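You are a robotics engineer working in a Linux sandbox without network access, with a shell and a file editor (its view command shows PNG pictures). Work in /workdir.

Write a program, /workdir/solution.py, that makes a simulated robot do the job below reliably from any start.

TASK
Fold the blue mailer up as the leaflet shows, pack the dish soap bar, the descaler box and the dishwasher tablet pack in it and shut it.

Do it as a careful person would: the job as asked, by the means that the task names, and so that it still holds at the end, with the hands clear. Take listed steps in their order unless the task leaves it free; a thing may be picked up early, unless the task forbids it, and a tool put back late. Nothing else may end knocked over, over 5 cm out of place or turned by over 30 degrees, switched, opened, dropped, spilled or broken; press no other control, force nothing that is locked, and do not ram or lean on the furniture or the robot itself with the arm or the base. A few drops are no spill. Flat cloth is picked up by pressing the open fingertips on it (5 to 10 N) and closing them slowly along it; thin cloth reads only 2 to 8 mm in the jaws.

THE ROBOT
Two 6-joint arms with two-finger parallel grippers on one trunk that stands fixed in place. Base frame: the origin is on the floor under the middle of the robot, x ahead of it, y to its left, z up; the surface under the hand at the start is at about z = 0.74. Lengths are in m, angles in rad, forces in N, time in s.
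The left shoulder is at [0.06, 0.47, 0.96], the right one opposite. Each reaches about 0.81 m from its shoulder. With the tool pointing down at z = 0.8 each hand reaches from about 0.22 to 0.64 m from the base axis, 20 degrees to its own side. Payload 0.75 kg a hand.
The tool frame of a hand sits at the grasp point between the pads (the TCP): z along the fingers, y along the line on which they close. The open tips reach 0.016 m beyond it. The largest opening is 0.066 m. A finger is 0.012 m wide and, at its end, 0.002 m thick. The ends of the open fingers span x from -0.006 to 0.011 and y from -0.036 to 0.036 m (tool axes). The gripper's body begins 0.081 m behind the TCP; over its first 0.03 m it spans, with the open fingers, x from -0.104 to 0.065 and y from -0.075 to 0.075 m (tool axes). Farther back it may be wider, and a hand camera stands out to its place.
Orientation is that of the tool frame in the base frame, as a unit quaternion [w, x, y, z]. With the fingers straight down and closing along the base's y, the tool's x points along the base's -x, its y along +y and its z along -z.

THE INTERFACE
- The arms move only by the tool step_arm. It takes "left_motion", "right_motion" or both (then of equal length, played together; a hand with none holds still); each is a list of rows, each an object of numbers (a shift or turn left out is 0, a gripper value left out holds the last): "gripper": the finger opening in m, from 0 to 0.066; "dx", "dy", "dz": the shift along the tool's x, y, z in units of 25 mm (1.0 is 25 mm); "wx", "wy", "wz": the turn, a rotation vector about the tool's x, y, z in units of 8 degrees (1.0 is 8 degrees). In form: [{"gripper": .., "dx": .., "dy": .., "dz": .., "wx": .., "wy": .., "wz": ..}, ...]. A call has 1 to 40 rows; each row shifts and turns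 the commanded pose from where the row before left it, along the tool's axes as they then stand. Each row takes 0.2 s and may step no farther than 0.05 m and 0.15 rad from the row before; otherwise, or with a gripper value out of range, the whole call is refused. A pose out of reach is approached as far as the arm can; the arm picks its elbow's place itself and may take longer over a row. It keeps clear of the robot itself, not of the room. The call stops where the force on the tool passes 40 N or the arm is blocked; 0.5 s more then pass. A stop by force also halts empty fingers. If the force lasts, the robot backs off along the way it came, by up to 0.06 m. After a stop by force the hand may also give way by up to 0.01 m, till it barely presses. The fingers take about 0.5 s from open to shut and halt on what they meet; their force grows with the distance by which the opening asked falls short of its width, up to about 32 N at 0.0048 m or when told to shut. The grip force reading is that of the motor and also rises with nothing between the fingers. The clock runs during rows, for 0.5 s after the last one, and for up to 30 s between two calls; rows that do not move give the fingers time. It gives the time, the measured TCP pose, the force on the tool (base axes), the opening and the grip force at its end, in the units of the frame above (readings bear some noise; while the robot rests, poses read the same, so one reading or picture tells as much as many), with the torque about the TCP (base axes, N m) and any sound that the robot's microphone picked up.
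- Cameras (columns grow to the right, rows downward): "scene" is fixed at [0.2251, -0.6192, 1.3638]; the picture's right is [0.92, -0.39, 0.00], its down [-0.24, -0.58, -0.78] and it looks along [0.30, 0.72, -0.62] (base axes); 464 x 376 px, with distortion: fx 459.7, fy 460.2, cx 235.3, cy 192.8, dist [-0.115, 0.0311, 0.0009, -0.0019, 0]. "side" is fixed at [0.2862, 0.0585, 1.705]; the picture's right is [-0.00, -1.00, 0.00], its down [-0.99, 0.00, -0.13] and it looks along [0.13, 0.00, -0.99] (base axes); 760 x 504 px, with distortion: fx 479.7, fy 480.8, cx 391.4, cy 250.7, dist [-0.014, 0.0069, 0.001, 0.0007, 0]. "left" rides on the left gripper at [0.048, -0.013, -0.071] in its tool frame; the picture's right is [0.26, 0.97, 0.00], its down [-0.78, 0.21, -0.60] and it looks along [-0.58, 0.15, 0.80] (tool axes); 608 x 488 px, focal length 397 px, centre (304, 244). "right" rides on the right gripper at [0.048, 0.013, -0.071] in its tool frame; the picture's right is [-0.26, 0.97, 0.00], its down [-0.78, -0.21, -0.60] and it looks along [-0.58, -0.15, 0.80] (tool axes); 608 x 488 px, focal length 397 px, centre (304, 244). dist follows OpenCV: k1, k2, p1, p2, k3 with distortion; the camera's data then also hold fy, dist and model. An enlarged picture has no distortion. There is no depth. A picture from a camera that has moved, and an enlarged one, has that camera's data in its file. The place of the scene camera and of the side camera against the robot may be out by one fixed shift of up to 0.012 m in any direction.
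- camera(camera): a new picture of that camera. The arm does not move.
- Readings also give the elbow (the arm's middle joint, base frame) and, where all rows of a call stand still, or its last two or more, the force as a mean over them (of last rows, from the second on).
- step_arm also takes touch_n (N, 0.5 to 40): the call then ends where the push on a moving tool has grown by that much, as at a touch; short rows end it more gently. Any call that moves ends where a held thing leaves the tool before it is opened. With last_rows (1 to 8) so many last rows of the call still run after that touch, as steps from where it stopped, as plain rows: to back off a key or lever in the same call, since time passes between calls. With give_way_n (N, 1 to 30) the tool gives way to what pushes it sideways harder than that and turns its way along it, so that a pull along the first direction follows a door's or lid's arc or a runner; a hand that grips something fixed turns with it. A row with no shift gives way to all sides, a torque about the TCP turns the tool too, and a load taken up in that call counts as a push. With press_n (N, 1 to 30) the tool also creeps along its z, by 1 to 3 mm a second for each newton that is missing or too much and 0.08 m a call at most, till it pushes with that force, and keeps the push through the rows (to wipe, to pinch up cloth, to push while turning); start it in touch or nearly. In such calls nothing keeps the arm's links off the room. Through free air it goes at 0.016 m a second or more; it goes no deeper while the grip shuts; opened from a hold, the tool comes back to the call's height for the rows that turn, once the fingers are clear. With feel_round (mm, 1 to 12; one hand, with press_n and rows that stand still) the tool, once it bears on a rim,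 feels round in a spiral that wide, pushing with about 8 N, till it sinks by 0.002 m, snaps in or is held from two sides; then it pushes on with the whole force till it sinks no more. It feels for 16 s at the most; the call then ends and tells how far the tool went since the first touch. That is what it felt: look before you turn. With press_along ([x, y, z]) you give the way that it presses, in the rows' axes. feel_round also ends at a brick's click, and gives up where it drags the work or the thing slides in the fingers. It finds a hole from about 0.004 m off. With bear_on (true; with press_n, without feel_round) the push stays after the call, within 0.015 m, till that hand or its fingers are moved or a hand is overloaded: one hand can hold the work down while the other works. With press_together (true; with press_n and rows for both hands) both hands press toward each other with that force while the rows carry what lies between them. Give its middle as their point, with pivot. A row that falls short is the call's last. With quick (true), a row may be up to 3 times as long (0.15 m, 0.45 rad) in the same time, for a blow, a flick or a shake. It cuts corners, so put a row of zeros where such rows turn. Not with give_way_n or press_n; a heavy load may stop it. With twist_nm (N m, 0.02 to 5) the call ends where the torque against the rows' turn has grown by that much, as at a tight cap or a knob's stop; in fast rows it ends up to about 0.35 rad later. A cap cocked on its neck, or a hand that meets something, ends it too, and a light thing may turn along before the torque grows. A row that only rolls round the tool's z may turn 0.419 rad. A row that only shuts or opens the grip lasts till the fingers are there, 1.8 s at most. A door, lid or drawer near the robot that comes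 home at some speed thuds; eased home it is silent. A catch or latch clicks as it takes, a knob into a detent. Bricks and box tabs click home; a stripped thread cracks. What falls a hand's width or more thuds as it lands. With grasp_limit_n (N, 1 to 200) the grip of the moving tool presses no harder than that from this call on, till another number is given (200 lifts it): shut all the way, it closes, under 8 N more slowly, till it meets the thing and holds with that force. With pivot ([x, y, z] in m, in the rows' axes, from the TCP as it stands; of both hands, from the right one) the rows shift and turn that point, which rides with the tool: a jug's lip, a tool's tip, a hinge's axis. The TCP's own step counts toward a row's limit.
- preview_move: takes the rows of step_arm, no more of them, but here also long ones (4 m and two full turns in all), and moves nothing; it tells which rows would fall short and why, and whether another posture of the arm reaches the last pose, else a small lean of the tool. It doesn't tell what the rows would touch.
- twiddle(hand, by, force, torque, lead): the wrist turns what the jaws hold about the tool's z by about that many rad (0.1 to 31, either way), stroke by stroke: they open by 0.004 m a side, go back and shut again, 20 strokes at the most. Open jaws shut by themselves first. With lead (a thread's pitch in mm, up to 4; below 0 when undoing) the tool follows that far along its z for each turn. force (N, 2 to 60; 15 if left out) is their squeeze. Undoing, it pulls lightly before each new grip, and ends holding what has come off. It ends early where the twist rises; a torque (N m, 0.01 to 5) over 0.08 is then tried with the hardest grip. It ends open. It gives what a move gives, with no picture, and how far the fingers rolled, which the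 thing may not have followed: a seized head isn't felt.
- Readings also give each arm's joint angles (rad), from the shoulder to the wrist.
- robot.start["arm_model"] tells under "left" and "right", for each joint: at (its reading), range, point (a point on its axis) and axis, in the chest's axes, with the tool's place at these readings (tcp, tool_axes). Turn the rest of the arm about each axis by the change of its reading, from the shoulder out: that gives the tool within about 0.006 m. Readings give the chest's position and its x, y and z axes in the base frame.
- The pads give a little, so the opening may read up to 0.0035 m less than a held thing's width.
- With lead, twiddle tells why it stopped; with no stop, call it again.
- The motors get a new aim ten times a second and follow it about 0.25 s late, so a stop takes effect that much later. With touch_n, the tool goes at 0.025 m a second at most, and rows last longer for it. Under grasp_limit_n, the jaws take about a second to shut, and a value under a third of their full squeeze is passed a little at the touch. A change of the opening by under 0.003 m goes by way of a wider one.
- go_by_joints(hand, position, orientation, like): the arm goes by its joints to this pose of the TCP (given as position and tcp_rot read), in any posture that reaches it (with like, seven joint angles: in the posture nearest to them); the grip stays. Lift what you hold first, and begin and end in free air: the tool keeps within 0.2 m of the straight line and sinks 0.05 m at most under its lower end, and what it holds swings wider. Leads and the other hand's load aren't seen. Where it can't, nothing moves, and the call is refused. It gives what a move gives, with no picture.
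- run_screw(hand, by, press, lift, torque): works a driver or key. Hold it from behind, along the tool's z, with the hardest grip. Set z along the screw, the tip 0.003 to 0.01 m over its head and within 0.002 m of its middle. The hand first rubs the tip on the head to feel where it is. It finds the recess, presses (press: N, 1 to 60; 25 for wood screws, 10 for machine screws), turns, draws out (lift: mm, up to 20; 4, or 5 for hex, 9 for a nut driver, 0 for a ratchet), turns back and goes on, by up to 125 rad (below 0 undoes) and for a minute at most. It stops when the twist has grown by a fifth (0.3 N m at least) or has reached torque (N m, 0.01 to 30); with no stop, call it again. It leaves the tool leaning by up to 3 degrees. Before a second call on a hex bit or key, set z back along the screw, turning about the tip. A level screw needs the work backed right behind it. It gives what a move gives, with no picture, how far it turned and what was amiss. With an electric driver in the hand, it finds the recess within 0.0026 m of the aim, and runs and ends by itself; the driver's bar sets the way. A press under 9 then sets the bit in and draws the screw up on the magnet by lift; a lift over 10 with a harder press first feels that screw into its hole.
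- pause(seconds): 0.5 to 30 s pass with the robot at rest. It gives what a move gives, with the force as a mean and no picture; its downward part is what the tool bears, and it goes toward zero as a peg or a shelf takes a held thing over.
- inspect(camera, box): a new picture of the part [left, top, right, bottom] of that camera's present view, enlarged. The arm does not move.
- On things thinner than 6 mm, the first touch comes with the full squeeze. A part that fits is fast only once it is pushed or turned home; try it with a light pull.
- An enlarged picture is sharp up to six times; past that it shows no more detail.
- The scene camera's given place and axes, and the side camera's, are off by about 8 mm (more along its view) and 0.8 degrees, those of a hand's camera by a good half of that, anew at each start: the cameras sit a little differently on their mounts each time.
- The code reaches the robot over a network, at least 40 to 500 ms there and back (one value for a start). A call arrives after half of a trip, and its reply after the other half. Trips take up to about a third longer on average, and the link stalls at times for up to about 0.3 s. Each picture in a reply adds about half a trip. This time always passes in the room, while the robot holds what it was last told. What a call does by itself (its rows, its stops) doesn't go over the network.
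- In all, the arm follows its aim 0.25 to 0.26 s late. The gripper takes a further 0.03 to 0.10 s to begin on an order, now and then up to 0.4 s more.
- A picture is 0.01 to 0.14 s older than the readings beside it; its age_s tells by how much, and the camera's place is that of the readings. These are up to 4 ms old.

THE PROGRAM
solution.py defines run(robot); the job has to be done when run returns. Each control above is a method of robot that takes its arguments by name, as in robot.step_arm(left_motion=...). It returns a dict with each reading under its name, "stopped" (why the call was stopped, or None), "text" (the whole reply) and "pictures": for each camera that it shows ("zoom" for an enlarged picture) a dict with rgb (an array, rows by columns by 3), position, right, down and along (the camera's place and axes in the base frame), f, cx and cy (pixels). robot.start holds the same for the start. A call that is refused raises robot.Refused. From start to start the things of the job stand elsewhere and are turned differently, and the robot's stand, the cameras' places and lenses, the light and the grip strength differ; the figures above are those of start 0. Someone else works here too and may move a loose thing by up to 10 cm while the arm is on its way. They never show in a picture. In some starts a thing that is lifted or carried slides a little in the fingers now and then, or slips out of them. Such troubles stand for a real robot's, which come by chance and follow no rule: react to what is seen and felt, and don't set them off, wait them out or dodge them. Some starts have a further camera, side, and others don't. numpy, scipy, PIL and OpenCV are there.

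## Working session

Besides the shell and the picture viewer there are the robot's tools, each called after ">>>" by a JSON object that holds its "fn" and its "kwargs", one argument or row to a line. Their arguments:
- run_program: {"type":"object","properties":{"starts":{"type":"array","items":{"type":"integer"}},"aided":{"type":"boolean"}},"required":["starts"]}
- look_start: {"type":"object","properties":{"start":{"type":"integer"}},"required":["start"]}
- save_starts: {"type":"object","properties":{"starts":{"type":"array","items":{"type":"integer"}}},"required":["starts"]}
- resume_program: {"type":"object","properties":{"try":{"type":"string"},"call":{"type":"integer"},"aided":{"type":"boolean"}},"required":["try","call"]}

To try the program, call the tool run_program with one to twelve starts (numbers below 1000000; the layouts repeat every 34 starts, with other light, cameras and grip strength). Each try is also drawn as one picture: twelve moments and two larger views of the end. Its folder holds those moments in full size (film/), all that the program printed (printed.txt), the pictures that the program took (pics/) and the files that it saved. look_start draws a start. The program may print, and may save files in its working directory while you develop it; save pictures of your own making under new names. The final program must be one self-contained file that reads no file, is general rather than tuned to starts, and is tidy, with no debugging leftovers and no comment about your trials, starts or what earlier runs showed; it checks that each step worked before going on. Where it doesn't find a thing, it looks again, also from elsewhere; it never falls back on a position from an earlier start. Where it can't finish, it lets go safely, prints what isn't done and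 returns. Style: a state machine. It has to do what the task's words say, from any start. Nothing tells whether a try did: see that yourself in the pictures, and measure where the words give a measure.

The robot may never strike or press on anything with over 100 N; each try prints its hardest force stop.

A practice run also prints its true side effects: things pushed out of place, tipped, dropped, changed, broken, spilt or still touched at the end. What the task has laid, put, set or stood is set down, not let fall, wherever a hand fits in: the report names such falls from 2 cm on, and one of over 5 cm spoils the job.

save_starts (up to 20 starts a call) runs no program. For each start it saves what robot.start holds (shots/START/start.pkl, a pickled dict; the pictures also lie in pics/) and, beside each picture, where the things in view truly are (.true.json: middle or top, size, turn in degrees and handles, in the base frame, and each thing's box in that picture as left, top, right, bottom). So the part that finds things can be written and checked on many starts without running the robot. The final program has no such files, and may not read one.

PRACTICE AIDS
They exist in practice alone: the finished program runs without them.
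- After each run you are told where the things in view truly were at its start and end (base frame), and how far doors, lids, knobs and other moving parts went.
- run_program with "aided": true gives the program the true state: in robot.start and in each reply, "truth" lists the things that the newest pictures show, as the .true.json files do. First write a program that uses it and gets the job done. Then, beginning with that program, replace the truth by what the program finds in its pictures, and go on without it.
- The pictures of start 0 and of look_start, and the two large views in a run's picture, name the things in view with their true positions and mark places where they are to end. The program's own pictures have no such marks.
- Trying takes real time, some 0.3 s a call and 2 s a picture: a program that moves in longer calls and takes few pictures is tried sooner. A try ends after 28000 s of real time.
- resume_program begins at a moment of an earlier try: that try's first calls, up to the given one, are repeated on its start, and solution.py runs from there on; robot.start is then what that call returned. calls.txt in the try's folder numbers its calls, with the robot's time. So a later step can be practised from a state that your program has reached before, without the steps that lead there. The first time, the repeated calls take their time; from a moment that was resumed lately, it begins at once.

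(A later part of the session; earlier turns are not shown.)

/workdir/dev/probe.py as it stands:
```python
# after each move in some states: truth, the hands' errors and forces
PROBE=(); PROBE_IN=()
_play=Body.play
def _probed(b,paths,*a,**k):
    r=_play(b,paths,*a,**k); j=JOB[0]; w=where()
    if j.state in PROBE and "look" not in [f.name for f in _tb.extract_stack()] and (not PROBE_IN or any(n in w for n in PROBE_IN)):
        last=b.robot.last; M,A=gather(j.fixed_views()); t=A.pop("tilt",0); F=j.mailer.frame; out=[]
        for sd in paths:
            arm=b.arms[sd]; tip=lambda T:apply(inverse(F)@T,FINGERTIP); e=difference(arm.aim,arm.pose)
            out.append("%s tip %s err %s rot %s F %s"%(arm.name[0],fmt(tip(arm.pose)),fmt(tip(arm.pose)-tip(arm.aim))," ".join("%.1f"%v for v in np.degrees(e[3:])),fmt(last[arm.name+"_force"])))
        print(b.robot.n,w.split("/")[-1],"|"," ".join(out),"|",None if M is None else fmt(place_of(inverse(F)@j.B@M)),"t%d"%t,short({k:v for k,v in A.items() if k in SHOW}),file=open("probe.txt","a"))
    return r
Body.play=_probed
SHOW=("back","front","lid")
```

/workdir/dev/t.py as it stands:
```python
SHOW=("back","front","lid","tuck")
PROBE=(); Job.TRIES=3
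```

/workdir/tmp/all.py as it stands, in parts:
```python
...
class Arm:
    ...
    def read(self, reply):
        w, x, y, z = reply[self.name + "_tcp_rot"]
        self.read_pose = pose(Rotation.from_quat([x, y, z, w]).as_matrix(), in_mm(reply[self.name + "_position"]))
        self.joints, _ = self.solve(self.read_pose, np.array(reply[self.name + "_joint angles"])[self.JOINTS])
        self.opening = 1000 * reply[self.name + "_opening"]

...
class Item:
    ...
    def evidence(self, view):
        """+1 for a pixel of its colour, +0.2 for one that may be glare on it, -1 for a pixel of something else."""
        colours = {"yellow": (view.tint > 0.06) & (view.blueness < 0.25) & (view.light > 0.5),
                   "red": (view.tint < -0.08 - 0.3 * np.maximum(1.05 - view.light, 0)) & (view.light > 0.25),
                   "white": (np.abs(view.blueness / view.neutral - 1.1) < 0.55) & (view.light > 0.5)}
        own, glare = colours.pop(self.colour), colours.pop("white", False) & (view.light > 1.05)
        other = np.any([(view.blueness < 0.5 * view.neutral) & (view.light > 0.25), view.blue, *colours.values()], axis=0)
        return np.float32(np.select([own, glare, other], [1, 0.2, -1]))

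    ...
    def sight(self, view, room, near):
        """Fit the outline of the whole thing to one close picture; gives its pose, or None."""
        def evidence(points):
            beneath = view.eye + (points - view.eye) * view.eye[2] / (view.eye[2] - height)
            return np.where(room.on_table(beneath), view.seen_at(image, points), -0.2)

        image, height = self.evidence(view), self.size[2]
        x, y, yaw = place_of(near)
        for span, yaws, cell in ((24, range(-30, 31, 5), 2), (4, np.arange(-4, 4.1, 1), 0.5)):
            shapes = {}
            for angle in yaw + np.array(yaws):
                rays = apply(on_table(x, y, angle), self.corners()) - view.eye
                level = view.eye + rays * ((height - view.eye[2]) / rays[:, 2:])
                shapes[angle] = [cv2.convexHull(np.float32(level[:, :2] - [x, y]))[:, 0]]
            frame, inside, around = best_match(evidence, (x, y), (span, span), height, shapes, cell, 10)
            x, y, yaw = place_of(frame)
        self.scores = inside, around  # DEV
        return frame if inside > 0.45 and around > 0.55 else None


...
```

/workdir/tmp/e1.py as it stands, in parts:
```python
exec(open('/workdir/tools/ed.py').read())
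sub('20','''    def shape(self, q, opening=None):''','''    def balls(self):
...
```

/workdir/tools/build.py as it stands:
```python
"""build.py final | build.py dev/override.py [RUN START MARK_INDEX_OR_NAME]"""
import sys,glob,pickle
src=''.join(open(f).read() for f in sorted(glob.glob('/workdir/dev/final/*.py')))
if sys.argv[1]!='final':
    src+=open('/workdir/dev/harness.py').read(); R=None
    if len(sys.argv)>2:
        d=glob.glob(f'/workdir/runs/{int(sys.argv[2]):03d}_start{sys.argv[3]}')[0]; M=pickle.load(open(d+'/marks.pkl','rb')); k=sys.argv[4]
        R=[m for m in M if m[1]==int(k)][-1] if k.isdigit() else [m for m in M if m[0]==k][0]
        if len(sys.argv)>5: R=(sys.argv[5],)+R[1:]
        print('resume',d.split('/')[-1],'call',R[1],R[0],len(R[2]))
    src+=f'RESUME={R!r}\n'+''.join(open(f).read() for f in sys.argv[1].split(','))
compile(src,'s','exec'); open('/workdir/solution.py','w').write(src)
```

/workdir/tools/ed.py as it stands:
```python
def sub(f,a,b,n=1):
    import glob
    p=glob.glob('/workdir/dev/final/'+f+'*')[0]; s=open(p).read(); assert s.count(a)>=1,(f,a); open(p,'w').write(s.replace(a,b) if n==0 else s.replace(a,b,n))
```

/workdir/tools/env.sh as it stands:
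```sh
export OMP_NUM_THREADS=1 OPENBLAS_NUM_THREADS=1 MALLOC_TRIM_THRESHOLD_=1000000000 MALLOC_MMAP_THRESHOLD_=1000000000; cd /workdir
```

```bash
cd /workdir; . tools/env.sh; cat > tmp/e.py <<'E'
exec(open('/workdir/tools/ed.py').read())
sub('55','-0.08 - 0.3 * np','-0.08 - 0.5 * np')
sub('55','return frame if inside > 0.45 and around > 0.55 else None','return frame if min(inside, around) > 0.4 else None')
E
python3 tmp/e.py; python3 tools/sg.py 73,74,75 | grep -v -e yellow -e far | head -c 5000; python3 tools/build.py dev/aid.py,dev/probe.py,dev/t.py; python3 tools/mock.py 21 | tail -n 5 | cut -c1-300
```

```text
073_start141 573 red [617. 167.   0.] 0.61 0.98 [0. 0. 0.] -445
073_start142 554 white [ 516. -316.  -39.] 0.60 0.99 [-0.4  2.6  2. ] -395
073_start145 610 red [322. 266. -27.] 0.70 0.99 [-0.4 -0.  -1. ] -445
073_start145 647 white [ 567. -318.   29.] 0.54 0.99 [-0.6  1.4  1. ] -445
073_start146 593 red [ 481.  286. -180.] 0.67 0.99 [-0.5  0.5  0. ] -345
074_start153 32 red [457. 133. 145.] 0.77 0.86 [-4.6  5.2 -0. ] -440
074_start157 547 red [605. 165.   1.] 0.66 0.98 [-0.9  0.6 -1. ] -345
075_start147 622 red [614. 177. 180.] 0.66 0.99 [-1.5  0.5 -0. ] -440
075_start155 556 red [587. 369. 105.] 0.90 0.30 [nan nan nan] -295
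075_start160 546 red [600. 210. -90.] 0.61 0.98 [-1.5 -1.5 -0. ] -345
075_start160 572 red [600. 210. -90.] 0.54 0.99 [-1.5 -1.   1. ] -345
075_start160 603 white [ 612. -167.  -76.] 0.52 0.99 [-2.3 -0.2  0. ] -345
180 [ 0.5  0.3 -4.6 -6.3 -2. ] [1.  1.  3.4 5.2 2. ] [0.1 0.1 1.7 1.9 0.6]
    patch = cv2.GaussianBlur(np.log(view.seen_at(view.light, apply(frame, cells[:, :, 0])) + 0.1), (0, 0), 0.7)
                                    ^^^^^^^^^^^^
AttributeError: 'NoneType' object has no attribute 'seen_at'

    [375 -10   0] [375 -10   0] [365   0   0] [365   0   0] [365   0   0] [365   0   0] [375  10   0] cal 31 calls 256 pics 173 t 736 cpu 17
```

```bash
cd /workdir; . tools/env.sh; cat > tmp/e.py <<'E'
exec(open('/workdir/tools/ed.py').read())
sub('55','-0.08 - 0.5 * np','-0.08 - 0.3 * np')
E
python3 tmp/e.py; grep -n "Item\.\|lettering\|sight" tools/mock.py | cut -c1-250
```

```text
62:    def sight_item(s,side,item): return True
75:Item.shows_in=lambda *a:True; Item.lettering=lambda *a:None; Item.slide_in=lambda *a:np.eye(4)
```

```bash
cd /workdir; . tools/env.sh; sed -i 's/Item.lettering=lambda/Item.detail=lambda/' tools/mock.py; python3 tools/mock.py 29 30 31 32 33 | tail -n 12 | cut -c1-250; python3 tools/build.py dev/aid.py,dev/probe.py,dev/t.py
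```

```text
     pack the soap bar pick_up plate 8
start 31 [397.  31.  -9.] front 290 right -395 rack 560.0
   park lay the  15 dish soa left [525. 285.   0.]
    [385 -10   0] [385 -10   0] [385 -50   0] [385 -50   0] [385   0   0] [385 -50   0] [385  10   0] cal 31 calls 406 pics 279 t 1188 cpu 23
start 32 [349. -10. -30.] front 180 right -395 rack 350.0
   park lay the  15 dish soa left [315. 285.  60.]
    [375 -20   0] [375 -20   0] [375 -10 -10] [355   0   0] [355   0   0] [375 -10 -10] [375  10   0] cal 29 calls 380 pics 265 t 1117 cpu 24
     pack the descaler box pick_up rack 8
start 33 [398. -27.  34.] front 240 right -390 rack 350.0
   park lay the  15 descaler left [555. 285.  60.]
   park pack the -25 dishwash right [ 645. -240. -120.]
    [375 -10   0] [375 -10   0] [365   0   0] [365   0   0] [365   0   0] [365   0   0] [375  10   0] cal 29 calls 375 pics 260 t 1099 cpu 23
```

>>> {"fn": "run_program", "kwargs": {
  "starts": [152,155,161,164,165,166,167,168,169,162]
}}

```text
start 152: the program ran to its end; ended at 1275 s after 747 calls; force stops 0; side effects: none; picture: runs/076_start152/film.png
truly, at the start (base frame, m): blue mailer middle [0.308, 0.038, 0.741], turned -86.0 degrees; dish soap bar middle [0.298, 0.343, 0.749], turned -11.0 degrees; blue mailer inside top [0.312, 0.038, 0.743], turned -86.0 degrees; descaler box middle [0.442, 0.328, 0.748], turned 25.0 degrees; dishwasher tablet pack middle [0.504, -0.159, 0.748], turned -23.0 degrees; vent tube middle [0.392, 0.475, 0.8], turned -90.0 degrees; blue mailer right outer wall middle [0.317, -0.077, 0.741], turned to -0.0 degrees (shut 90.0, open 0.0); blue mailer right front ear middle [0.24, -0.067, 0.741], turned to -0.0 degrees (shut 90.0, open 0.0); blue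 mailer front wall middle [0.232, 0.032, 0.741], turned to 0.0 degrees (shut 90.0, open 0.0); vent tube middle [0.462, 0.475, 0.8], turned -90.0 degrees; vent tube middle [0.322, 0.475, 0.8], turned -90.0 degrees; blue mailer right wall top middle [0.319, -0.111, 0.741], turned to -0.0 degrees (shut 90.0, open 0.0); blue mailer right back ear middle [0.391, -0.056, 0.741], turned to 0.0 degrees (shut 90.0, open 0.0); blue mailer back wall middle [0.385, 0.044, 0.741], turned to -0.0 degrees (shut 90.0, open 0.0); blue mailer right inner wall middle [0.322, -0.145, 0.741], turned to -0.0 degrees (shut 90.0, open 0.0); blue mailer left front ear middle [0.226, 0.132, 0.741], turned to -0.0 degrees (shut 90.0, open 0.0)
truly, at the end (base frame, m): blue mailer middle [0.368, -0.028, 0.741], turned -89.0 degrees; dish soap bar middle [0.37, -0.027, 0.769], turned -179.0 degrees; blue mailer inside top [0.372, -0.028, 0.743], turned -89.0 degrees; descaler box middle [0.369, 0.007, 0.751], turned 5.0 degrees; dishwasher tablet pack middle [0.372, -0.053, 0.751], turned 0.0 degrees; vent tube middle [0.392, 0.475, 0.8], turned -90.0 degrees; vent tube middle [0.322, 0.475, 0.8], turned -90.0 degrees; vent tube middle [0.462, 0.475, 0.8], turned -90.0 degrees; blue mailer right wall top middle [0.369, -0.108, 0.805], turned to 81.6 degrees (shut 90.0, open 0.0); blue mailer right outer wall middle [0.369, -0.111, 0.773], turned to 89.6 degrees (shut 90.0, open 0.0); blue mailer right inner wall middle [0.369, -0.104, 0.775], turned to 97.7 degrees (shut 90.0, open 0.0); blue mailer right front ear middle [0.341, -0.108, 0.773], turned to 89.3 degrees (shut 90.0, open 0.0); blue mailer right back ear middle [0.394, -0.108, 0.771], turned to 89.4 degrees (shut 90.0, open 0.0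); blue mailer right lid wing middle [0.371, -0.096, 0.78], turned to 99.2 degrees (shut 90.0, open 0.0); blue mailer left wall top middle [0.367, 0.052, 0.805], turned to 81.8 degrees (shut 90.0, open 0.0); bottle teat middle [0.302, 0.565, 0.758], turned -90.0 degrees
truly, parts that move: blue mailer right outer wall turns from 90 (shut) to 0 (open) degrees: -0 at the start, -0.1 to 90.4 on the way, 89.6 at the end; blue mailer right front ear turns from 90 (shut) to 0 (open) degrees: -0 at the start, -44.8 to 142.9 on the way, 89.3 at the end; blue mailer front wall turns from 90 (shut) to 0 (open) degrees: 0 at the start, 0 to 153.8 on the way, 85.3 at the end; blue mailer right wall top turns from 90 (shut) to 0 (open) degrees: -0 at the start, -0 to 99.3 on the way, 81.6 at the end; blue mailer right back ear turns from 90 (shut) to 0 (open) degrees: 0 at the start, -46.5 to 140.3 on the way, 89.4 at the end; blue mailer back wall turns from 90 (shut) to 0 (open) degrees: -0 at the start, -0 to 154.3 on the way, 91.2 at the end; blue mailer right inner wall turns from 90 (shut) to 0 (open) degrees: -0 at the start, -0 to 111.8 on the way, 97.7 at the end; blue mailer left front ear turns from 90 (shut) to 0 (open) degrees: -0 at the start, -44.7 to 137.2 on the way, 89.3 at the end
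calls 747 time 1274.9 MB 326

start 155: the program ran to its end; ended at 1394 s after 745 calls; force stops 0; side effects: none; picture: runs/076_start155/film.png
truly, at the start (base frame, m): blue mailer middle [0.318, 0.087, 0.741], turned -90.0 degrees; dish soap bar middle [0.541, 0.252, 0.749], turned -144.0 degrees; blue mailer inside top [0.322, 0.087, 0.743], turned -90.0 degrees; descaler box middle [0.588, 0.372, 0.748], turned 105.0 degrees; dishwasher tablet pack middle [0.523, -0.177, 0.748], turned -153.0 degrees; blue mailer right outer wall middle [0.318, -0.028, 0.741], turned to -0.0 degrees (shut 90.0, open 0.0); blue mailer right front ear middle [0.242, -0.013, 0.741], turned to -0.0 degrees (shut 90.0, open 0.0); blue mailer right wall top middle [0.318, -0.063, 0.741], turned to -0.0 degrees (shut 90.0, open 0.0); blue mailer right inner wall middle [0.318, -0.097, 0.741], turned to -0.0 degrees (shut 90.0, open 0.0); vent tube middle [0.422, 0.475, 0.8], turned -90.0 degrees; blue mailer right back ear middle [0.393, -0.013, 0.741], turned to 0.0 degrees (shut 90.0, open 0.0); blue mailer front wall middle [0.241, 0.087, 0.741], turned to -0.0 degrees (shut 90.0, open 0.0); blue mailer left inner wall middle [0.318, 0.271, 0.741], turned to -0.0 degrees (shut 90.0, open 0.0); vent tube middle [0.492, 0.475, 0.8], turned -90.0 degrees; blue mailer left wall top middle [0.318, 0.237, 0.741], turned to -0.0 degrees (shut 90.0, open 0.0); blue mailer back wall middle [0.395, 0.087, 0.741], turned to -0.0 degrees (shut 90.0, open 0.0)
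truly, at the end (base frame, m): blue mailer middle [0.362, -0.015, 0.741], turned -93.0 degrees; dish soap bar middle [0.364, -0.016, 0.769], turned 177.0 degrees; blue mailer inside top [0.366, -0.016, 0.743], turned -93.0 degrees; descaler box middle [0.369, 0.017, 0.751], turned -5.0 degrees; dishwasher tablet pack middle [0.362, -0.041, 0.751], turned -1.0 degrees; vent tube middle [0.422, 0.475, 0.8], turned -90.0 degrees; vent tube middle [0.492, 0.475, 0.8], turned -90.0 degrees; vent tube middle [0.562, 0.475, 0.8], turned -90.0 degrees; blue mailer right wall top middle [0.359, -0.095, 0.805], turned to 81.7 degrees (shut 90.0, open 0.0); blue mailer right outer wall middle [0.358, -0.099, 0.773], turned to 89.6 degrees (shut 90.0, open 0.0); blue mailer right back ear middle [0.384, -0.097, 0.771], turned to 89.4 degrees (shut 90.0, open 0.0); blue mailer right inner wall middle [0.359, -0.092, 0.775], turned to 97.5 degrees (shut 90.0, open 0.0); blue mailer right lid wing middle [0.361, -0.084, 0.78], turned to 99.5 degrees (shut 90.0, open 0.0); blue mailer right front ear middle [0.331, -0.094, 0.772], turned to 89.4 degrees (shut 90.0, open 0.0); blue mailer left wall top middle [0.366, 0.065, 0.805], turned to 83.0 degrees (shut 90.0, open 0.0); bottle teat middle [0.402, 0.565, 0.758], turned -90.0 degrees
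truly, parts that move: blue mailer right outer wall turns from 90 (shut) to 0 (open) degrees: -0 at the start, -0.1 to 90.4 on the way, 89.6 at the end; blue mailer right front ear turns from 90 (shut) to 0 (open) degrees: -0 at the start, -47.2 to 143.2 on the way, 89.4 at the end; blue mailer right wall top turns from 90 (shut) to 0 (open) degrees: -0 at the start, -0.4 to 99.4 on the way, 81.7 at the end; blue mailer right inner wall turns from 90 (shut) to 0 (open) degrees: -0 at the start, -0 to 111.7 on the way, 97.5 at the end; blue mailer right back ear turns from 90 (shut) to 0 (open) degrees: 0 at the start, -48.3 to 141.7 on the way, 89.4 at the end; blue mailer front wall turns from 90 (shut) to 0 (open) degrees: -0 at the start, -0 to 154.4 on the way, 87 at the end; blue mailer left inner wall turns from 90 (shut) to 0 (open) degrees: -0 at the start, -0 to 111.5 on the way, 96.3 at the end; blue mailer left wall top turns from 90 (shut) to 0 (open) degrees: -0 at the start, -0 to 99.5 on the way, 83 at the end
calls 745 time 1394.1 MB 325

start 161: the program ran to its end; ended at 1308 s after 853 calls; force stops 0; side effects: none; picture: runs/076_start161/film.png
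truly, at the start (base frame, m): blue mailer middle [0.411, 0.124, 0.741], turned -86.0 degrees; dish soap bar middle [0.555, 0.294, 0.749], turned -164.0 degrees; blue mailer inside top [0.415, 0.124, 0.743], turned -86.0 degrees; descaler box middle [0.541, 0.393, 0.748], turned 26.0 degrees; dishwasher tablet pack middle [0.551, -0.158, 0.748], turned -160.0 degrees; vent tube middle [0.472, 0.475, 0.8], turned -90.0 degrees; vent tube middle [0.542, 0.475, 0.8], turned -90.0 degrees; vent tube middle [0.612, 0.475, 0.8], turned -90.0 degrees; blue mailer left inner wall middle [0.397, 0.307, 0.741], turned to -0.0 degrees (shut 90.0, open 0.0); blue mailer left wall top middle [0.399, 0.273, 0.741], turned to -0.0 degrees (shut 90.0, open 0.0); blue mailer right inner wall middle [0.425, -0.059, 0.741], turned to -0.0 degrees (shut 90.0, open 0.0); blue mailer left outer wall middle [0.402, 0.239, 0.741], turned to -0.0 degrees (shut 90.0, open 0.0); blue mailer left back ear middle [0.478, 0.229, 0.741], turned to 0.0 degrees (shut 90.0, open 0.0); blue mailer right front ear middle [0.344, 0.019, 0.741], turned to -0.0 degrees (shut 90.0, open 0.0); blue mailer right wall top middle [0.423, -0.026, 0.741], turned to -0.0 degrees (shut 90.0, open 0.0); blue mailer right outer wall middle [0.42, 0.009, 0.741], turned to -0.0 degrees (shut 90.0, open 0.0)
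truly, at the end (base frame, m): blue mailer middle [0.377, -0.025, 0.741], turned -86.0 degrees; dish soap bar middle [0.382, -0.025, 0.769], turned -177.0 degrees; blue mailer inside top [0.381, -0.025, 0.743], turned -86.0 degrees; descaler box middle [0.38, 0.011, 0.751], turned -6.0 degrees; dishwasher tablet pack middle [0.383, -0.05, 0.751], turned -176.0 degrees; vent tube middle [0.472, 0.475, 0.8], turned -90.0 degrees; vent tube middle [0.542, 0.475, 0.8], turned -90.0 degrees; blue mailer right wall top middle [0.382, -0.105, 0.805], turned to 82.0 degrees (shut 90.0, open 0.0); blue mailer right outer wall middle [0.382, -0.109, 0.773], turned to 89.6 degrees (shut 90.0, open 0.0); blue mailer right front ear middle [0.353, -0.107, 0.774], turned to 89.3 degrees (shut 90.0, open 0.0); blue mailer right inner wall middle [0.382, -0.102, 0.775], turned to 97.3 degrees (shut 90.0, open 0.0); blue mailer right lid wing middle [0.384, -0.094, 0.78], turned to 98.8 degrees (shut 90.0, open 0.0); vent tube middle [0.612, 0.475, 0.8], turned -90.0 degrees; blue mailer left wall top middle [0.372, 0.055, 0.805], turned to 84.2 degrees (shut 90.0, open 0.0); bottle teat middle [0.452, 0.565, 0.758], turned -90.0 degrees; blue mailer left outer wall middle [0.372, 0.058, 0.773], turned to 89.6 degrees (shut 90.0, open 0.0)
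truly, parts that move: blue mailer left inner wall turns from 90 (shut) to 0 (open) degrees: -0 at the start, -0 to 111.3 on the way, 95.1 at the end; blue mailer left wall top turns from 90 (shut) to 0 (open) degrees: -0 at the start, -0 to 96.8 on the way, 84.2 at the end; blue mailer right inner wall turns from 90 (shut) to 0 (open) degrees: -0 at the start, -0 to 109.8 on the way, 97.3 at the end; blue mailer left outer wall turns from 90 (shut) to 0 (open) degrees: -0 at the start, -0.2 to 90.4 on the way, 89.6 at the end; blue mailer left back ear turns from 90 (shut) to 0 (open) degrees: 0 at the start, -41.3 to 144.5 on the way, 89.4 at the end; blue mailer right front ear turns from 90 (shut) to 0 (open) degrees: -0 at the start, -43.8 to 137.7 on the way, 89.3 at the end; blue mailer right wall top turns from 90 (shut) to 0 (open) degrees: -0 at the start, -0.5 to 96.3 on the way, 82 at the end; blue mailer right outer wall turns from 90 (shut) to 0 (open) degrees: -0 at the start, -0.1 to 90.4 on the way, 89.6 at the end
pack the descaler box: the descaler box has been moved
FAILED pack the descaler box 630
calls 853 time 1307.6 MB 324

start 164: the program ran to its end; ended at 1598 s after 803 calls; force stops 0; side effects: none; picture: runs/076_start164/film.png
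truly, at the start (base frame, m): blue mailer middle [0.416, -0.161, 0.741], turned -92.0 degrees; dish soap bar middle [0.324, 0.159, 0.749], turned -131.0 degrees; blue mailer inside top [0.42, -0.161, 0.743], turned -92.0 degrees; descaler box middle [0.515, 0.147, 0.748], turned 40.0 degrees; dishwasher tablet pack middle [0.559, -0.353, 0.748], turned 127.0 degrees; blue mailer right front ear middle [0.337, -0.258, 0.741], turned to -0.0 degrees (shut 90.0, open 0.0); blue mailer right wall top middle [0.41, -0.311, 0.741], turned to -0.0 degrees (shut 90.0, open 0.0); blue mailer right outer wall middle [0.411, -0.276, 0.741], turned to -0.0 degrees (shut 90.0, open 0.0); blue mailer right inner wall middle [0.409, -0.345, 0.741], turned to -0.0 degrees (shut 90.0, open 0.0); blue mailer right back ear middle [0.487, -0.263, 0.741], turned to 0.0 degrees (shut 90.0, open 0.0); blue mailer front wall middle [0.339, -0.158, 0.741], turned to 0.0 degrees (shut 90.0, open 0.0); blue mailer back wall middle [0.493, -0.164, 0.741], turned to -0.0 degrees (shut 90.0, open 0.0); blue mailer right lid wing middle [0.564, -0.262, 0.741], turned to 0.0 degrees (shut 90.0, open 0.0); blue mailer left front ear middle [0.344, -0.059, 0.741], turned to -0.0 degrees (shut 90.0, open 0.0); blue mailer left inner wall middle [0.423, 0.023, 0.741], turned to -0.0 degrees (shut 90.0, open 0.0); blue mailer lid middle [0.568, -0.167, 0.741], turned to -0.0 degrees (shut 90.0, open 0.0)
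truly, at the end (base frame, m): blue mailer middle [0.322, -0.079, 0.741], turned -82.0 degrees; dish soap bar middle [0.324, -0.076, 0.769], turned -173.0 degrees; blue mailer inside top [0.326, -0.078, 0.743], turned -82.0 degrees; descaler box middle [0.324, -0.046, 0.751], turned 5.0 degrees; dishwasher tablet pack middle [0.329, -0.104, 0.751], turned -173.0 degrees; vent tube middle [0.422, 0.275, 0.8], turned -90.0 degrees; vent tube middle [0.492, 0.275, 0.8], turned -90.0 degrees; bottle teat middle [0.402, 0.365, 0.758], turned -90.0 degrees; blue mailer right wall top middle [0.333, -0.158, 0.805], turned to 82.7 degrees (shut 90.0, open 0.0); vent tube middle [0.562, 0.275, 0.8], turned -90.0 degrees; bottle teat middle [0.487, 0.365, 0.758], turned -90.0 degrees; blue mailer right outer wall middle [0.333, -0.161, 0.773], turned to 89.6 degrees (shut 90.0, open 0.0); blue mailer right inner wall middle [0.332, -0.154, 0.775], turned to 96.6 degrees (shut 90.0, open 0.0); blue mailer right back ear middle [0.358, -0.155, 0.771], turned to 89.4 degrees (shut 90.0, open 0.0); blue mailer right lid wing middle [0.334, -0.146, 0.78], turned to 99.7 degrees (shut 90.0, open 0.0); blue mailer right front ear middle [0.305, -0.162, 0.773], turned to 89.3 degrees (shut 90.0, open 0.0)
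truly, parts that move: blue mailer right front ear turns from 90 (shut) to 0 (open) degrees: -0 at the start, -45.3 to 136.7 on the way, 89.3 at the end; blue mailer right wall top turns from 90 (shut) to 0 (open) degrees: -0 at the start, -0.3 to 98.9 on the way, 82.7 at the end; blue mailer right outer wall turns from 90 (shut) to 0 (open) degrees: -0 at the start, -0.1 to 90.4 on the way, 89.6 at the end; blue mailer right inner wall turns from 90 (shut) to 0 (open) degrees: -0 at the start, -0 to 111.8 on the way, 96.6 at the end; blue mailer right back ear turns from 90 (shut) to 0 (open) degrees: 0 at the start, -42.8 to 139.4 on the way, 89.4 at the end; blue mailer front wall turns from 90 (shut) to 0 (open) degrees: 0 at the start, 0 to 153.8 on the way, 86.3 at the end; blue mailer back wall turns from 90 (shut) to 0 (open) degrees: -0 at the start, -0 to 153.2 on the way, 91.2 at the end; blue mailer right lid wing turns from 90 (shut) to 0 (open) degrees: 0 at the start, 0 to 172 on the way, 99.7 at the end
calls 803 time 1597.5 MB 325

start 165: the program ran to its end; ended at 1330 s after 840 calls; force stops 0; side effects: none; picture: runs/076_start165/film.png
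truly, at the start (base frame, m): blue mailer middle [0.372, -0.028, 0.741], turned -90.0 degrees; dish soap bar middle [0.312, 0.285, 0.749], turned 25.0 degrees; blue mailer inside top [0.376, -0.028, 0.743], turned -90.0 degrees; descaler box middle [0.491, 0.157, 0.748], turned -125.0 degrees; dishwasher tablet pack middle [0.589, -0.192, 0.748], turned -11.0 degrees; vent tube middle [0.422, 0.375, 0.8], turned -90.0 degrees; vent tube middle [0.492, 0.375, 0.8], turned -90.0 degrees; blue mailer left inner wall middle [0.37, 0.156, 0.741], turned to -0.0 degrees (shut 90.0, open 0.0); blue mailer left wall top middle [0.371, 0.122, 0.741], turned to -0.0 degrees (shut 90.0, open 0.0); blue mailer left outer wall middle [0.371, 0.087, 0.741], turned to -0.0 degrees (shut 90.0, open 0.0); vent tube middle [0.562, 0.375, 0.8], turned -90.0 degrees; blue mailer left back ear middle [0.446, 0.072, 0.741], turned to 0.0 degrees (shut 90.0, open 0.0); blue mailer left front ear middle [0.296, 0.071, 0.741], turned to -0.0 degrees (shut 90.0, open 0.0); blue mailer right front ear middle [0.297, -0.128, 0.741], turned to -0.0 degrees (shut 90.0, open 0.0); blue mailer right outer wall middle [0.373, -0.143, 0.741], turned to -0.0 degrees (shut 90.0, open 0.0); blue mailer right wall top middle [0.373, -0.178, 0.741], turned to -0.0 degrees (shut 90.0, open 0.0)
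truly, at the end (base frame, m): blue mailer middle [0.368, -0.025, 0.741], turned -89.0 degrees; dish soap bar middle [0.37, -0.025, 0.769], turned -179.0 degrees; blue mailer inside top [0.372, -0.025, 0.743], turned -89.0 degrees; descaler box middle [0.373, 0.006, 0.751], turned 177.0 degrees; dishwasher tablet pack middle [0.37, -0.049, 0.751], turned 1.0 degrees; vent tube middle [0.422, 0.375, 0.8], turned -90.0 degrees; vent tube middle [0.492, 0.375, 0.8], turned -90.0 degrees; vent tube middle [0.562, 0.375, 0.8], turned -90.0 degrees; bottle teat middle [0.402, 0.465, 0.758], turned -90.0 degrees; blue mailer right wall top middle [0.369, -0.105, 0.805], turned to 81.5 degrees (shut 90.0, open 0.0); bottle teat middle [0.487, 0.465, 0.758], turned -90.0 degrees; blue mailer right outer wall middle [0.369, -0.108, 0.773], turned to 89.6 degrees (shut 90.0, open 0.0); blue mailer right inner wall middle [0.369, -0.101, 0.775], turned to 97.8 degrees (shut 90.0, open 0.0); blue mailer right front ear middle [0.341, -0.105, 0.773], turned to 89.3 degrees (shut 90.0, open 0.0); blue mailer right lid wing middle [0.371, -0.093, 0.78], turned to 98.9 degrees (shut 90.0, open 0.0); blue mailer left wall top middle [0.367, 0.055, 0.805], turned to 82.3 degrees (shut 90.0, open 0.0)
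truly, parts that move: blue mailer left inner wall turns from 90 (shut) to 0 (open) degrees: -0 at the start, -0 to 110.6 on the way, 97 at the end; blue mailer left wall top turns from 90 (shut) to 0 (open) degrees: -0 at the start, -0 to 97.2 on the way, 82.3 at the end; blue mailer left outer wall turns from 90 (shut) to 0 (open) degrees: -0 at the start, -0.2 to 90.3 on the way, 89.6 at the end; blue mailer left back ear turns from 90 (shut) to 0 (open) degrees: 0 at the start, -43.3 to 147.3 on the way, 89.4 at the end; blue mailer left front ear turns from 90 (shut) to 0 (open) degrees: -0 at the start, -47.8 to 138.1 on the way, 89.3 at the end; blue mailer right front ear turns from 90 (shut) to 0 (open) degrees: -0 at the start, -47.9 to 137.2 on the way, 89.3 at the end; blue mailer right outer wall turns from 90 (shut) to 0 (open) degrees: -0 at the start, -0.1 to 90.4 on the way, 89.6 at the end; blue mailer right wall top turns from 90 (shut) to 0 (open) degrees: -0 at the start, -0 to 96.7 on the way, 81.5 at the end
pack the descaler box: stopped in row 10 (left hand): the held thing left the tool; the commanded pose is now the measured one
FAILED pack the descaler box 606
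calls 840 time 1330.1 MB 324

start 166: the program ran to its end; ended at 1262 s after 811 calls; force stops 0; side effects: none; picture: runs/076_start166/film.png
truly, at the start (base frame, m): blue mailer middle [0.36, -0.086, 0.741], turned -73.0 degrees; dish soap bar middle [0.319, 0.23, 0.749], turned -156.0 degrees; blue mailer inside top [0.364, -0.085, 0.743], turned -73.0 degrees; descaler box middle [0.474, 0.22, 0.748], turned 94.0 degrees; dishwasher tablet pack middle [0.537, -0.254, 0.748], turned 70.0 degrees; vent tube middle [0.422, 0.325, 0.8], turned -90.0 degrees; vent tube middle [0.492, 0.325, 0.8], turned -90.0 degrees; blue mailer left inner wall middle [0.307, 0.09, 0.741], turned to -0.0 degrees (shut 90.0, open 0.0); blue mailer right outer wall middle [0.393, -0.196, 0.741], turned to -0.0 degrees (shut 90.0, open 0.0); blue mailer right wall top middle [0.403, -0.23, 0.741], turned to -0.0 degrees (shut 90.0, open 0.0); blue mailer right front ear middle [0.316, -0.203, 0.741], turned to -0.0 degrees (shut 90.0, open 0.0); blue mailer left wall top middle [0.317, 0.057, 0.741], turned to -0.0 degrees (shut 90.0, open 0.0); blue mailer right back ear middle [0.461, -0.16, 0.741], turned to 0.0 degrees (shut 90.0, open 0.0); blue mailer right inner wall middle [0.413, -0.262, 0.741], turned to -0.0 degrees (shut 90.0, open 0.0); blue mailer left back ear middle [0.403, 0.031, 0.741], turned to 0.0 degrees (shut 90.0, open 0.0); blue mailer left outer wall middle [0.327, 0.024, 0.741], turned to -0.0 degrees (shut 90.0, open 0.0)
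truly, at the end (base frame, m): blue mailer middle [0.366, -0.056, 0.741], turned -93.0 degrees; dish soap bar middle [0.369, -0.055, 0.769], turned 176.0 degrees; blue mailer inside top [0.37, -0.057, 0.743], turned -93.0 degrees; descaler box middle [0.371, -0.031, 0.751], turned -2.0 degrees; dishwasher tablet pack middle [0.367, -0.079, 0.751], turned -3.0 degrees; vent tube middle [0.422, 0.325, 0.8], turned -90.0 degrees; vent tube middle [0.492, 0.325, 0.8], turned -90.0 degrees; vent tube middle [0.562, 0.325, 0.8], turned -90.0 degrees; bottle teat middle [0.402, 0.415, 0.758], turned -90.0 degrees; blue mailer right wall top middle [0.362, -0.136, 0.805], turned to 81.6 degrees (shut 90.0, open 0.0); bottle teat middle [0.487, 0.415, 0.758], turned -90.0 degrees; blue mailer right outer wall middle [0.362, -0.14, 0.773], turned to 89.6 degrees (shut 90.0, open 0.0); blue mailer right back ear middle [0.387, -0.138, 0.771], turned to 89.4 degrees (shut 90.0, open 0.0); blue mailer right inner wall middle [0.362, -0.133, 0.775], turned to 97.7 degrees (shut 90.0, open 0.0); blue mailer right lid wing middle [0.365, -0.125, 0.78], turned to 98.6 degrees (shut 90.0, open 0.0); blue mailer right front ear middle [0.334, -0.135, 0.773], turned to 89.3 degrees (shut 90.0, open 0.0)
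truly, parts that move: blue mailer left inner wall turns from 90 (shut) to 0 (open) degrees: -0 at the start, -0 to 111.6 on the way, 84.4 at the end; blue mailer right outer wall turns from 90 (shut) to 0 (open) degrees: -0 at the start, -0.1 to 90.4 on the way, 89.6 at the end; blue mailer right wall top turns from 90 (shut) to 0 (open) degrees: -0 at the start, -0 to 97.9 on the way, 81.6 at the end; blue mailer right front ear turns from 90 (shut) to 0 (open) degrees: -0 at the start, -41.1 to 140.6 on the way, 89.3 at the end; blue mailer left wall top turns from 90 (shut) to 0 (open) degrees: -0 at the start, -0 to 98.2 on the way, 94.9 at the end; blue mailer right back ear turns from 90 (shut) to 0 (open) degrees: 0 at the start, -43 to 141.4 on the way, 89.4 at the end; blue mailer right inner wall turns from 90 (shut) to 0 (open) degrees: -0 at the start, -0 to 110.1 on the way, 97.7 at the end; blue mailer left back ear turns from 90 (shut) to 0 (open) degrees: 0 at the start, -43 to 147.5 on the way, 89.4 at the end
calls 811 time 1262.2 MB 323

start 167: the program ran to its end; ended at 1120 s after 731 calls; force stops 0; side effects: none; picture: runs/076_start167/film.png
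truly, at the start (base frame, m): blue mailer middle [0.397, 0.031, 0.741], turned -99.0 degrees; dish soap bar middle [0.529, 0.196, 0.749], turned -142.0 degrees; blue mailer inside top [0.401, 0.031, 0.743], turned -99.0 degrees; descaler box middle [0.36, 0.314, 0.748], turned -47.0 degrees; dishwasher tablet pack middle [0.516, -0.305, 0.748], turned -73.0 degrees; blue mailer right outer wall middle [0.379, -0.082, 0.741], turned to -0.0 degrees (shut 90.0, open 0.0); blue mailer right front ear middle [0.307, -0.055, 0.741], turned to -0.0 degrees (shut 90.0, open 0.0); blue mailer right wall top middle [0.373, -0.117, 0.741], turned to -0.0 degrees (shut 90.0, open 0.0); blue mailer right inner wall middle [0.368, -0.15, 0.741], turned to -0.0 degrees (shut 90.0, open 0.0); blue mailer left wall top middle [0.421, 0.179, 0.741], turned to -0.0 degrees (shut 90.0, open 0.0); blue mailer left inner wall middle [0.427, 0.213, 0.741], turned to -0.0 degrees (shut 90.0, open 0.0); blue mailer left front ear middle [0.339, 0.142, 0.741], turned to -0.0 degrees (shut 90.0, open 0.0); blue mailer left outer wall middle [0.416, 0.145, 0.741], turned to -0.0 degrees (shut 90.0, open 0.0); blue mailer right back ear middle [0.456, -0.079, 0.741], turned to 0.0 degrees (shut 90.0, open 0.0); blue mailer front wall middle [0.321, 0.044, 0.741], turned to 0.0 degrees (shut 90.0, open 0.0); vent tube middle [0.472, 0.375, 0.8], turned -90.0 degrees
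truly, at the end (base frame, m): blue mailer middle [0.368, -0.025, 0.741], turned -90.0 degrees; dish soap bar middle [0.369, -0.023, 0.769], turned -179.0 degrees; blue mailer inside top [0.372, -0.025, 0.743], turned -90.0 degrees; descaler box middle [0.371, 0.007, 0.751], turned -1.0 degrees; dishwasher tablet pack middle [0.372, -0.049, 0.751], turned 1.0 degrees; vent tube middle [0.472, 0.375, 0.8], turned -90.0 degrees; vent tube middle [0.542, 0.375, 0.8], turned -90.0 degrees; blue mailer right wall top middle [0.368, -0.106, 0.805], turned to 82.1 degrees (shut 90.0, open 0.0); bottle teat middle [0.452, 0.465, 0.758], turned -90.0 degrees; vent tube middle [0.612, 0.375, 0.8], turned -90.0 degrees; blue mailer right outer wall middle [0.368, -0.109, 0.773], turned to 89.6 degrees (shut 90.0, open 0.0); blue mailer right inner wall middle [0.368, -0.102, 0.775], turned to 97.2 degrees (shut 90.0, open 0.0); blue mailer right front ear middle [0.338, -0.106, 0.774], turned to 89.3 degrees (shut 90.0, open 0.0); blue mailer right back ear middle [0.393, -0.105, 0.771], turned to 89.4 degrees (shut 90.0, open 0.0); blue mailer right lid wing middle [0.37, -0.094, 0.78], turned to 99.1 degrees (shut 90.0, open 0.0); bottle teat middle [0.537, 0.465, 0.758], turned -90.0 degrees
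truly, parts that move: blue mailer right outer wall turns from 90 (shut) to 0 (open) degrees: -0 at the start, -0.1 to 90.4 on the way, 89.6 at the end; blue mailer right front ear turns from 90 (shut) to 0 (open) degrees: -0 at the start, -45.6 to 138.2 on the way, 89.3 at the end; blue mailer right wall top turns from 90 (shut) to 0 (open) degrees: -0 at the start, -0 to 96 on the way, 82.1 at the end; blue mailer right inner wall turns from 90 (shut) to 0 (open) degrees: -0 at the start, -0 to 110 on the way, 97.2 at the end; blue mailer left wall top turns from 90 (shut) to 0 (open) degrees: -0 at the start, -0 to 96.4 on the way, 82.2 at the end; blue mailer left inner wall turns from 90 (shut) to 0 (open) degrees: -0 at the start, -0 to 110 on the way, 97.1 at the end; blue mailer left front ear turns from 90 (shut) to 0 (open) degrees: -0 at the start, -45.6 to 143.8 on the way, 89.3 at the end; blue mailer left outer wall turns from 90 (shut) to 0 (open) degrees: -0 at the start, -0.2 to 90.4 on the way, 89.6 at the end
calls 731 time 1120.3 MB 324

start 168: the program ran to its end; ended at 1526 s after 760 calls; force stops 0; side effects: none; picture: runs/076_start168/film.png
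truly, at the start (base frame, m): blue mailer middle [0.349, -0.01, 0.741], turned -120.0 degrees; dish soap bar middle [0.318, 0.257, 0.749], turned -157.0 degrees; blue mailer inside top [0.353, -0.012, 0.743], turned -120.0 degrees; descaler box middle [0.432, 0.266, 0.748], turned 9.0 degrees; dishwasher tablet pack middle [0.415, -0.294, 0.748], turned -25.0 degrees; vent tube middle [0.372, 0.375, 0.8], turned -90.0 degrees; blue mailer right outer wall middle [0.292, -0.109, 0.741], turned to -0.0 degrees (shut 90.0, open 0.0); blue mailer right back ear middle [0.365, -0.134, 0.741], turned to 0.0 degrees (shut 90.0, open 0.0); blue mailer right wall top middle [0.274, -0.139, 0.741], turned to -0.0 degrees (shut 90.0, open 0.0); vent tube middle [0.442, 0.375, 0.8], turned -90.0 degrees; blue mailer left inner wall middle [0.441, 0.15, 0.741], turned to -0.0 degrees (shut 90.0, open 0.0); blue mailer right inner wall middle [0.257, -0.169, 0.741], turned to -0.0 degrees (shut 90.0, open 0.0); blue mailer left front ear middle [0.334, 0.114, 0.741], turned to -0.0 degrees (shut 90.0, open 0.0); blue mailer left wall top middle [0.424, 0.12, 0.741], turned to -0.0 degrees (shut 90.0, open 0.0); blue mailer left outer wall middle [0.407, 0.09, 0.741], turned to -0.0 degrees (shut 90.0, open 0.0); blue mailer right front ear middle [0.234, -0.058, 0.741], turned to -0.0 degrees (shut 90.0, open 0.0)
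truly, at the end (base frame, m): blue mailer middle [0.366, -0.049, 0.741], turned -92.0 degrees; dish soap bar middle [0.366, -0.049, 0.769], turned -3.0 degrees; blue mailer inside top [0.37, -0.049, 0.743], turned -92.0 degrees; descaler box middle [0.371, -0.01, 0.751], turned -7.0 degrees; dishwasher tablet pack middle [0.366, -0.074, 0.751], turned -2.0 degrees; vent tube middle [0.372, 0.375, 0.8], turned -90.0 degrees; vent tube middle [0.442, 0.375, 0.8], turned -90.0 degrees; vent tube middle [0.512, 0.375, 0.8], turned -90.0 degrees; blue mailer right wall top middle [0.362, -0.129, 0.805], turned to 81.7 degrees (shut 90.0, open 0.0); bottle teat middle [0.352, 0.465, 0.758], turned -90.0 degrees; bottle teat middle [0.437, 0.465, 0.758], turned -90.0 degrees; blue mailer right outer wall middle [0.362, -0.133, 0.773], turned to 89.6 degrees (shut 90.0, open 0.0); blue mailer right inner wall middle [0.363, -0.126, 0.775], turned to 97.6 degrees (shut 90.0, open 0.0); blue mailer right back ear middle [0.387, -0.13, 0.771], turned to 89.4 degrees (shut 90.0, open 0.0); blue mailer right lid wing middle [0.365, -0.117, 0.78], turned to 99.7 degrees (shut 90.0, open 0.0); blue mailer right front ear middle [0.334, -0.128, 0.773], turned to 89.3 degrees (shut 90.0, open 0.0)
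truly, parts that move: blue mailer right outer wall turns from 90 (shut) to 0 (open) degrees: -0 at the start, -0.1 to 90.4 on the way, 89.6 at the end; blue mailer right back ear turns from 90 (shut) to 0 (open) degrees: 0 at the start, -48.3 to 142 on the way, 89.4 at the end; blue mailer right wall top turns from 90 (shut) to 0 (open) degrees: -0 at the start, -0 to 99.5 on the way, 81.7 at the end; blue mailer left inner wall turns from 90 (shut) to 0 (open) degrees: -0 at the start, -0 to 110.8 on the way, 96 at the end; blue mailer right inner wall turns from 90 (shut) to 0 (open) degrees: -0 at the start, -0 to 111.7 on the way, 97.6 at the end; blue mailer left front ear turns from 90 (shut) to 0 (open) degrees: -0 at the start, -47.5 to 140.3 on the way, 89.3 at the end; blue mailer left wall top turns from 90 (shut) to 0 (open) degrees: -0 at the start, -0 to 99.5 on the way, 83.3 at the end; blue mailer left outer wall turns from 90 (shut) to 0 (open) degrees: -0 at the start, -0.2 to 90.3 on the way, 89.6 at the end
calls 760 time 1525.8 MB 326

start 169: the program ran to its end; ended at 1261 s after 821 calls; force stops 0; side effects: none; picture: runs/076_start169/film.png
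truly, at the start (base frame, m): blue mailer middle [0.398, -0.027, 0.741], turned -56.0 degrees; dish soap bar middle [0.347, 0.296, 0.749], turned 6.0 degrees; blue mailer inside top [0.401, -0.024, 0.743], turned -56.0 degrees; descaler box middle [0.535, 0.235, 0.748], turned 34.0 degrees; dishwasher tablet pack middle [0.66, -0.244, 0.748], turned -156.0 degrees; vent tube middle [0.422, 0.375, 0.8], turned -90.0 degrees; vent tube middle [0.492, 0.375, 0.8], turned -90.0 degrees; blue mailer left inner wall middle [0.296, 0.127, 0.741], turned to -0.0 degrees (shut 90.0, open 0.0); blue mailer left back ear middle [0.406, 0.098, 0.741], turned to 0.0 degrees (shut 90.0, open 0.0); blue mailer left wall top middle [0.315, 0.098, 0.741], turned to -0.0 degrees (shut 90.0, open 0.0); blue mailer left lid wing middle [0.472, 0.136, 0.741], turned to 0.0 degrees (shut 90.0, open 0.0); blue mailer left outer wall middle [0.334, 0.069, 0.741], turned to -0.0 degrees (shut 90.0, open 0.0); vent tube middle [0.562, 0.375, 0.8], turned -90.0 degrees; blue mailer front wall middle [0.334, -0.069, 0.741], turned to 0.0 degrees (shut 90.0, open 0.0); blue mailer left front ear middle [0.28, 0.015, 0.741], turned to -0.0 degrees (shut 90.0, open 0.0); blue mailer right front ear middle [0.39, -0.151, 0.741], turned to -0.0 degrees (shut 90.0, open 0.0)
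truly, at the end (base frame, m): blue mailer middle [0.369, -0.028, 0.741], turned -91.0 degrees; dish soap bar middle [0.373, -0.029, 0.769], turned -2.0 degrees; blue mailer inside top [0.373, -0.028, 0.743], turned -91.0 degrees; dishwasher tablet pack middle [0.37, -0.051, 0.751], turned -180.0 degrees; vent tube middle [0.422, 0.375, 0.8], turned -90.0 degrees; vent tube middle [0.492, 0.375, 0.8], turned -90.0 degrees; vent tube middle [0.562, 0.375, 0.8], turned -90.0 degrees; bottle teat middle [0.402, 0.465, 0.758], turned -90.0 degrees; blue mailer right wall top middle [0.368, -0.109, 0.805], turned to 81.6 degrees (shut 90.0, open 0.0); bottle teat middle [0.487, 0.465, 0.758], turned -90.0 degrees; blue mailer right outer wall middle [0.367, -0.112, 0.773], turned to 89.6 degrees (shut 90.0, open 0.0); blue mailer right inner wall middle [0.368, -0.105, 0.775], turned to 97.6 degrees (shut 90.0, open 0.0); blue mailer right back ear middle [0.393, -0.109, 0.771], turned to 89.4 degrees (shut 90.0, open 0.0); blue mailer right front ear middle [0.338, -0.108, 0.773], turned to 89.3 degrees (shut 90.0, open 0.0); blue mailer right lid wing middle [0.37, -0.097, 0.78], turned to 98.7 degrees (shut 90.0, open 0.0); blue mailer left wall top middle [0.371, 0.052, 0.805], turned to 81.7 degrees (shut 90.0, open 0.0)
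truly, parts that move: blue mailer left inner wall turns from 90 (shut) to 0 (open) degrees: -0 at the start, -0 to 109.6 on the way, 97.6 at the end; blue mailer left back ear turns from 90 (shut) to 0 (open) degrees: 0 at the start, -42.3 to 149.2 on the way, 89.4 at the end; blue mailer left wall top turns from 90 (shut) to 0 (open) degrees: -0 at the start, -0 to 97.5 on the way, 81.7 at the end; blue mailer left lid wing turns from 90 (shut) to 0 (open) degrees: 0 at the start, -1.3 to 172 on the way, 99 at the end; blue mailer left outer wall turns from 90 (shut) to 0 (open) degrees: -0 at the start, -0.2 to 90.4 on the way, 89.6 at the end; blue mailer front wall turns from 90 (shut) to 0 (open) degrees: 0 at the start, 0 to 154.3 on the way, 83.5 at the end; blue mailer left front ear turns from 90 (shut) to 0 (open) degrees: -0 at the start, -46.6 to 141.6 on the way, 89.3 at the end; blue mailer right front ear turns from 90 (shut) to 0 (open) degrees: -0 at the start, -46.6 to 138.6 on the way, 89.3 at the end
lay the blank straight: the descaler box has been moved
FAILED lay the blank straight 48
calls 821 time 1261.3 MB 323

start 162: the program ran to its end; ended at 1160 s after 716 calls; force stops 0; side effects: none; picture: runs/076_start162/film.png
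truly, at the start (base frame, m): blue mailer middle [0.299, -0.033, 0.741], turned -103.0 degrees; dish soap bar middle [0.544, 0.171, 0.749], turned 92.0 degrees; blue mailer inside top [0.303, -0.034, 0.743], turned -103.0 degrees; descaler box middle [0.509, 0.27, 0.748], turned -156.0 degrees; dishwasher tablet pack middle [0.328, -0.313, 0.748], turned -129.0 degrees; blue mailer right back ear middle [0.35, -0.147, 0.741], turned to 0.0 degrees (shut 90.0, open 0.0); blue mailer back wall middle [0.374, -0.051, 0.741], turned to -0.0 degrees (shut 90.0, open 0.0); blue mailer right outer wall middle [0.273, -0.145, 0.741], turned to -0.0 degrees (shut 90.0, open 0.0); blue mailer right wall top middle [0.266, -0.179, 0.741], turned to -0.0 degrees (shut 90.0, open 0.0); blue mailer right lid wing middle [0.426, -0.16, 0.741], turned to 0.0 degrees (shut 90.0, open 0.0); blue mailer lid middle [0.448, -0.068, 0.741], turned to -0.0 degrees (shut 90.0, open 0.0); blue mailer right front ear middle [0.203, -0.114, 0.741], turned to -0.0 degrees (shut 90.0, open 0.0); vent tube middle [0.372, 0.375, 0.8], turned -90.0 degrees; blue mailer right inner wall middle [0.258, -0.212, 0.741], turned to -0.0 degrees (shut 90.0, open 0.0); blue mailer front wall middle [0.225, -0.016, 0.741], turned to 0.0 degrees (shut 90.0, open 0.0); vent tube middle [0.442, 0.375, 0.8], turned -90.0 degrees
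truly, at the end (base frame, m): blue mailer middle [0.367, -0.043, 0.741], turned -90.0 degrees; dish soap bar middle [0.366, -0.042, 0.769], turned -180.0 degrees; blue mailer inside top [0.371, -0.043, 0.743], turned -90.0 degrees; descaler box middle [0.371, -0.01, 0.751], turned 177.0 degrees; dishwasher tablet pack middle [0.369, -0.065, 0.751], turned 0.0 degrees; vent tube middle [0.372, 0.375, 0.8], turned -90.0 degrees; vent tube middle [0.442, 0.375, 0.8], turned -90.0 degrees; vent tube middle [0.512, 0.375, 0.8], turned -90.0 degrees; blue mailer right wall top middle [0.366, -0.123, 0.805], turned to 81.6 degrees (shut 90.0, open 0.0); bottle teat middle [0.352, 0.465, 0.758], turned -90.0 degrees; bottle teat middle [0.437, 0.465, 0.758], turned -90.0 degrees; blue mailer right outer wall middle [0.366, -0.127, 0.773], turned to 89.6 degrees (shut 90.0, open 0.0); blue mailer right inner wall middle [0.366, -0.119, 0.775], turned to 97.7 degrees (shut 90.0, open 0.0); blue mailer right front ear middle [0.338, -0.123, 0.773], turned to 89.3 degrees (shut 90.0, open 0.0); blue mailer right back ear middle [0.391, -0.123, 0.771], turned to 89.4 degrees (shut 90.0, open 0.0); blue mailer right lid wing middle [0.368, -0.111, 0.78], turned to 99.0 degrees (shut 90.0, open 0.0)
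truly, parts that move: blue mailer right back ear turns from 90 (shut) to 0 (open) degrees: 0 at the start, -46.2 to 143.5 on the way, 89.4 at the end; blue mailer back wall turns from 90 (shut) to 0 (open) degrees: -0 at the start, -0 to 154.3 on the way, 91.2 at the end; blue mailer right outer wall turns from 90 (shut) to 0 (open) degrees: -0 at the start, -0.1 to 90.3 on the way, 89.6 at the end; blue mailer right wall top turns from 90 (shut) to 0 (open) degrees: -0 at the start, -0 to 99.2 on the way, 81.6 at the end; blue mailer right lid wing turns from 90 (shut) to 0 (open) degrees: 0 at the start, 0 to 172 on the way, 99 at the end; blue mailer lid turns from 90 (shut) to 0 (open) degrees: -0 at the start, -0.1 to 91.8 on the way, 91.6 at the end; blue mailer right front ear turns from 90 (shut) to 0 (open) degrees: -0 at the start, -46.9 to 141.4 on the way, 89.3 at the end; blue mailer right inner wall turns from 90 (shut) to 0 (open) degrees: -0 at the start, -0 to 110.7 on the way, 97.7 at the end
calls 716 time 1159.9 MB 326
```

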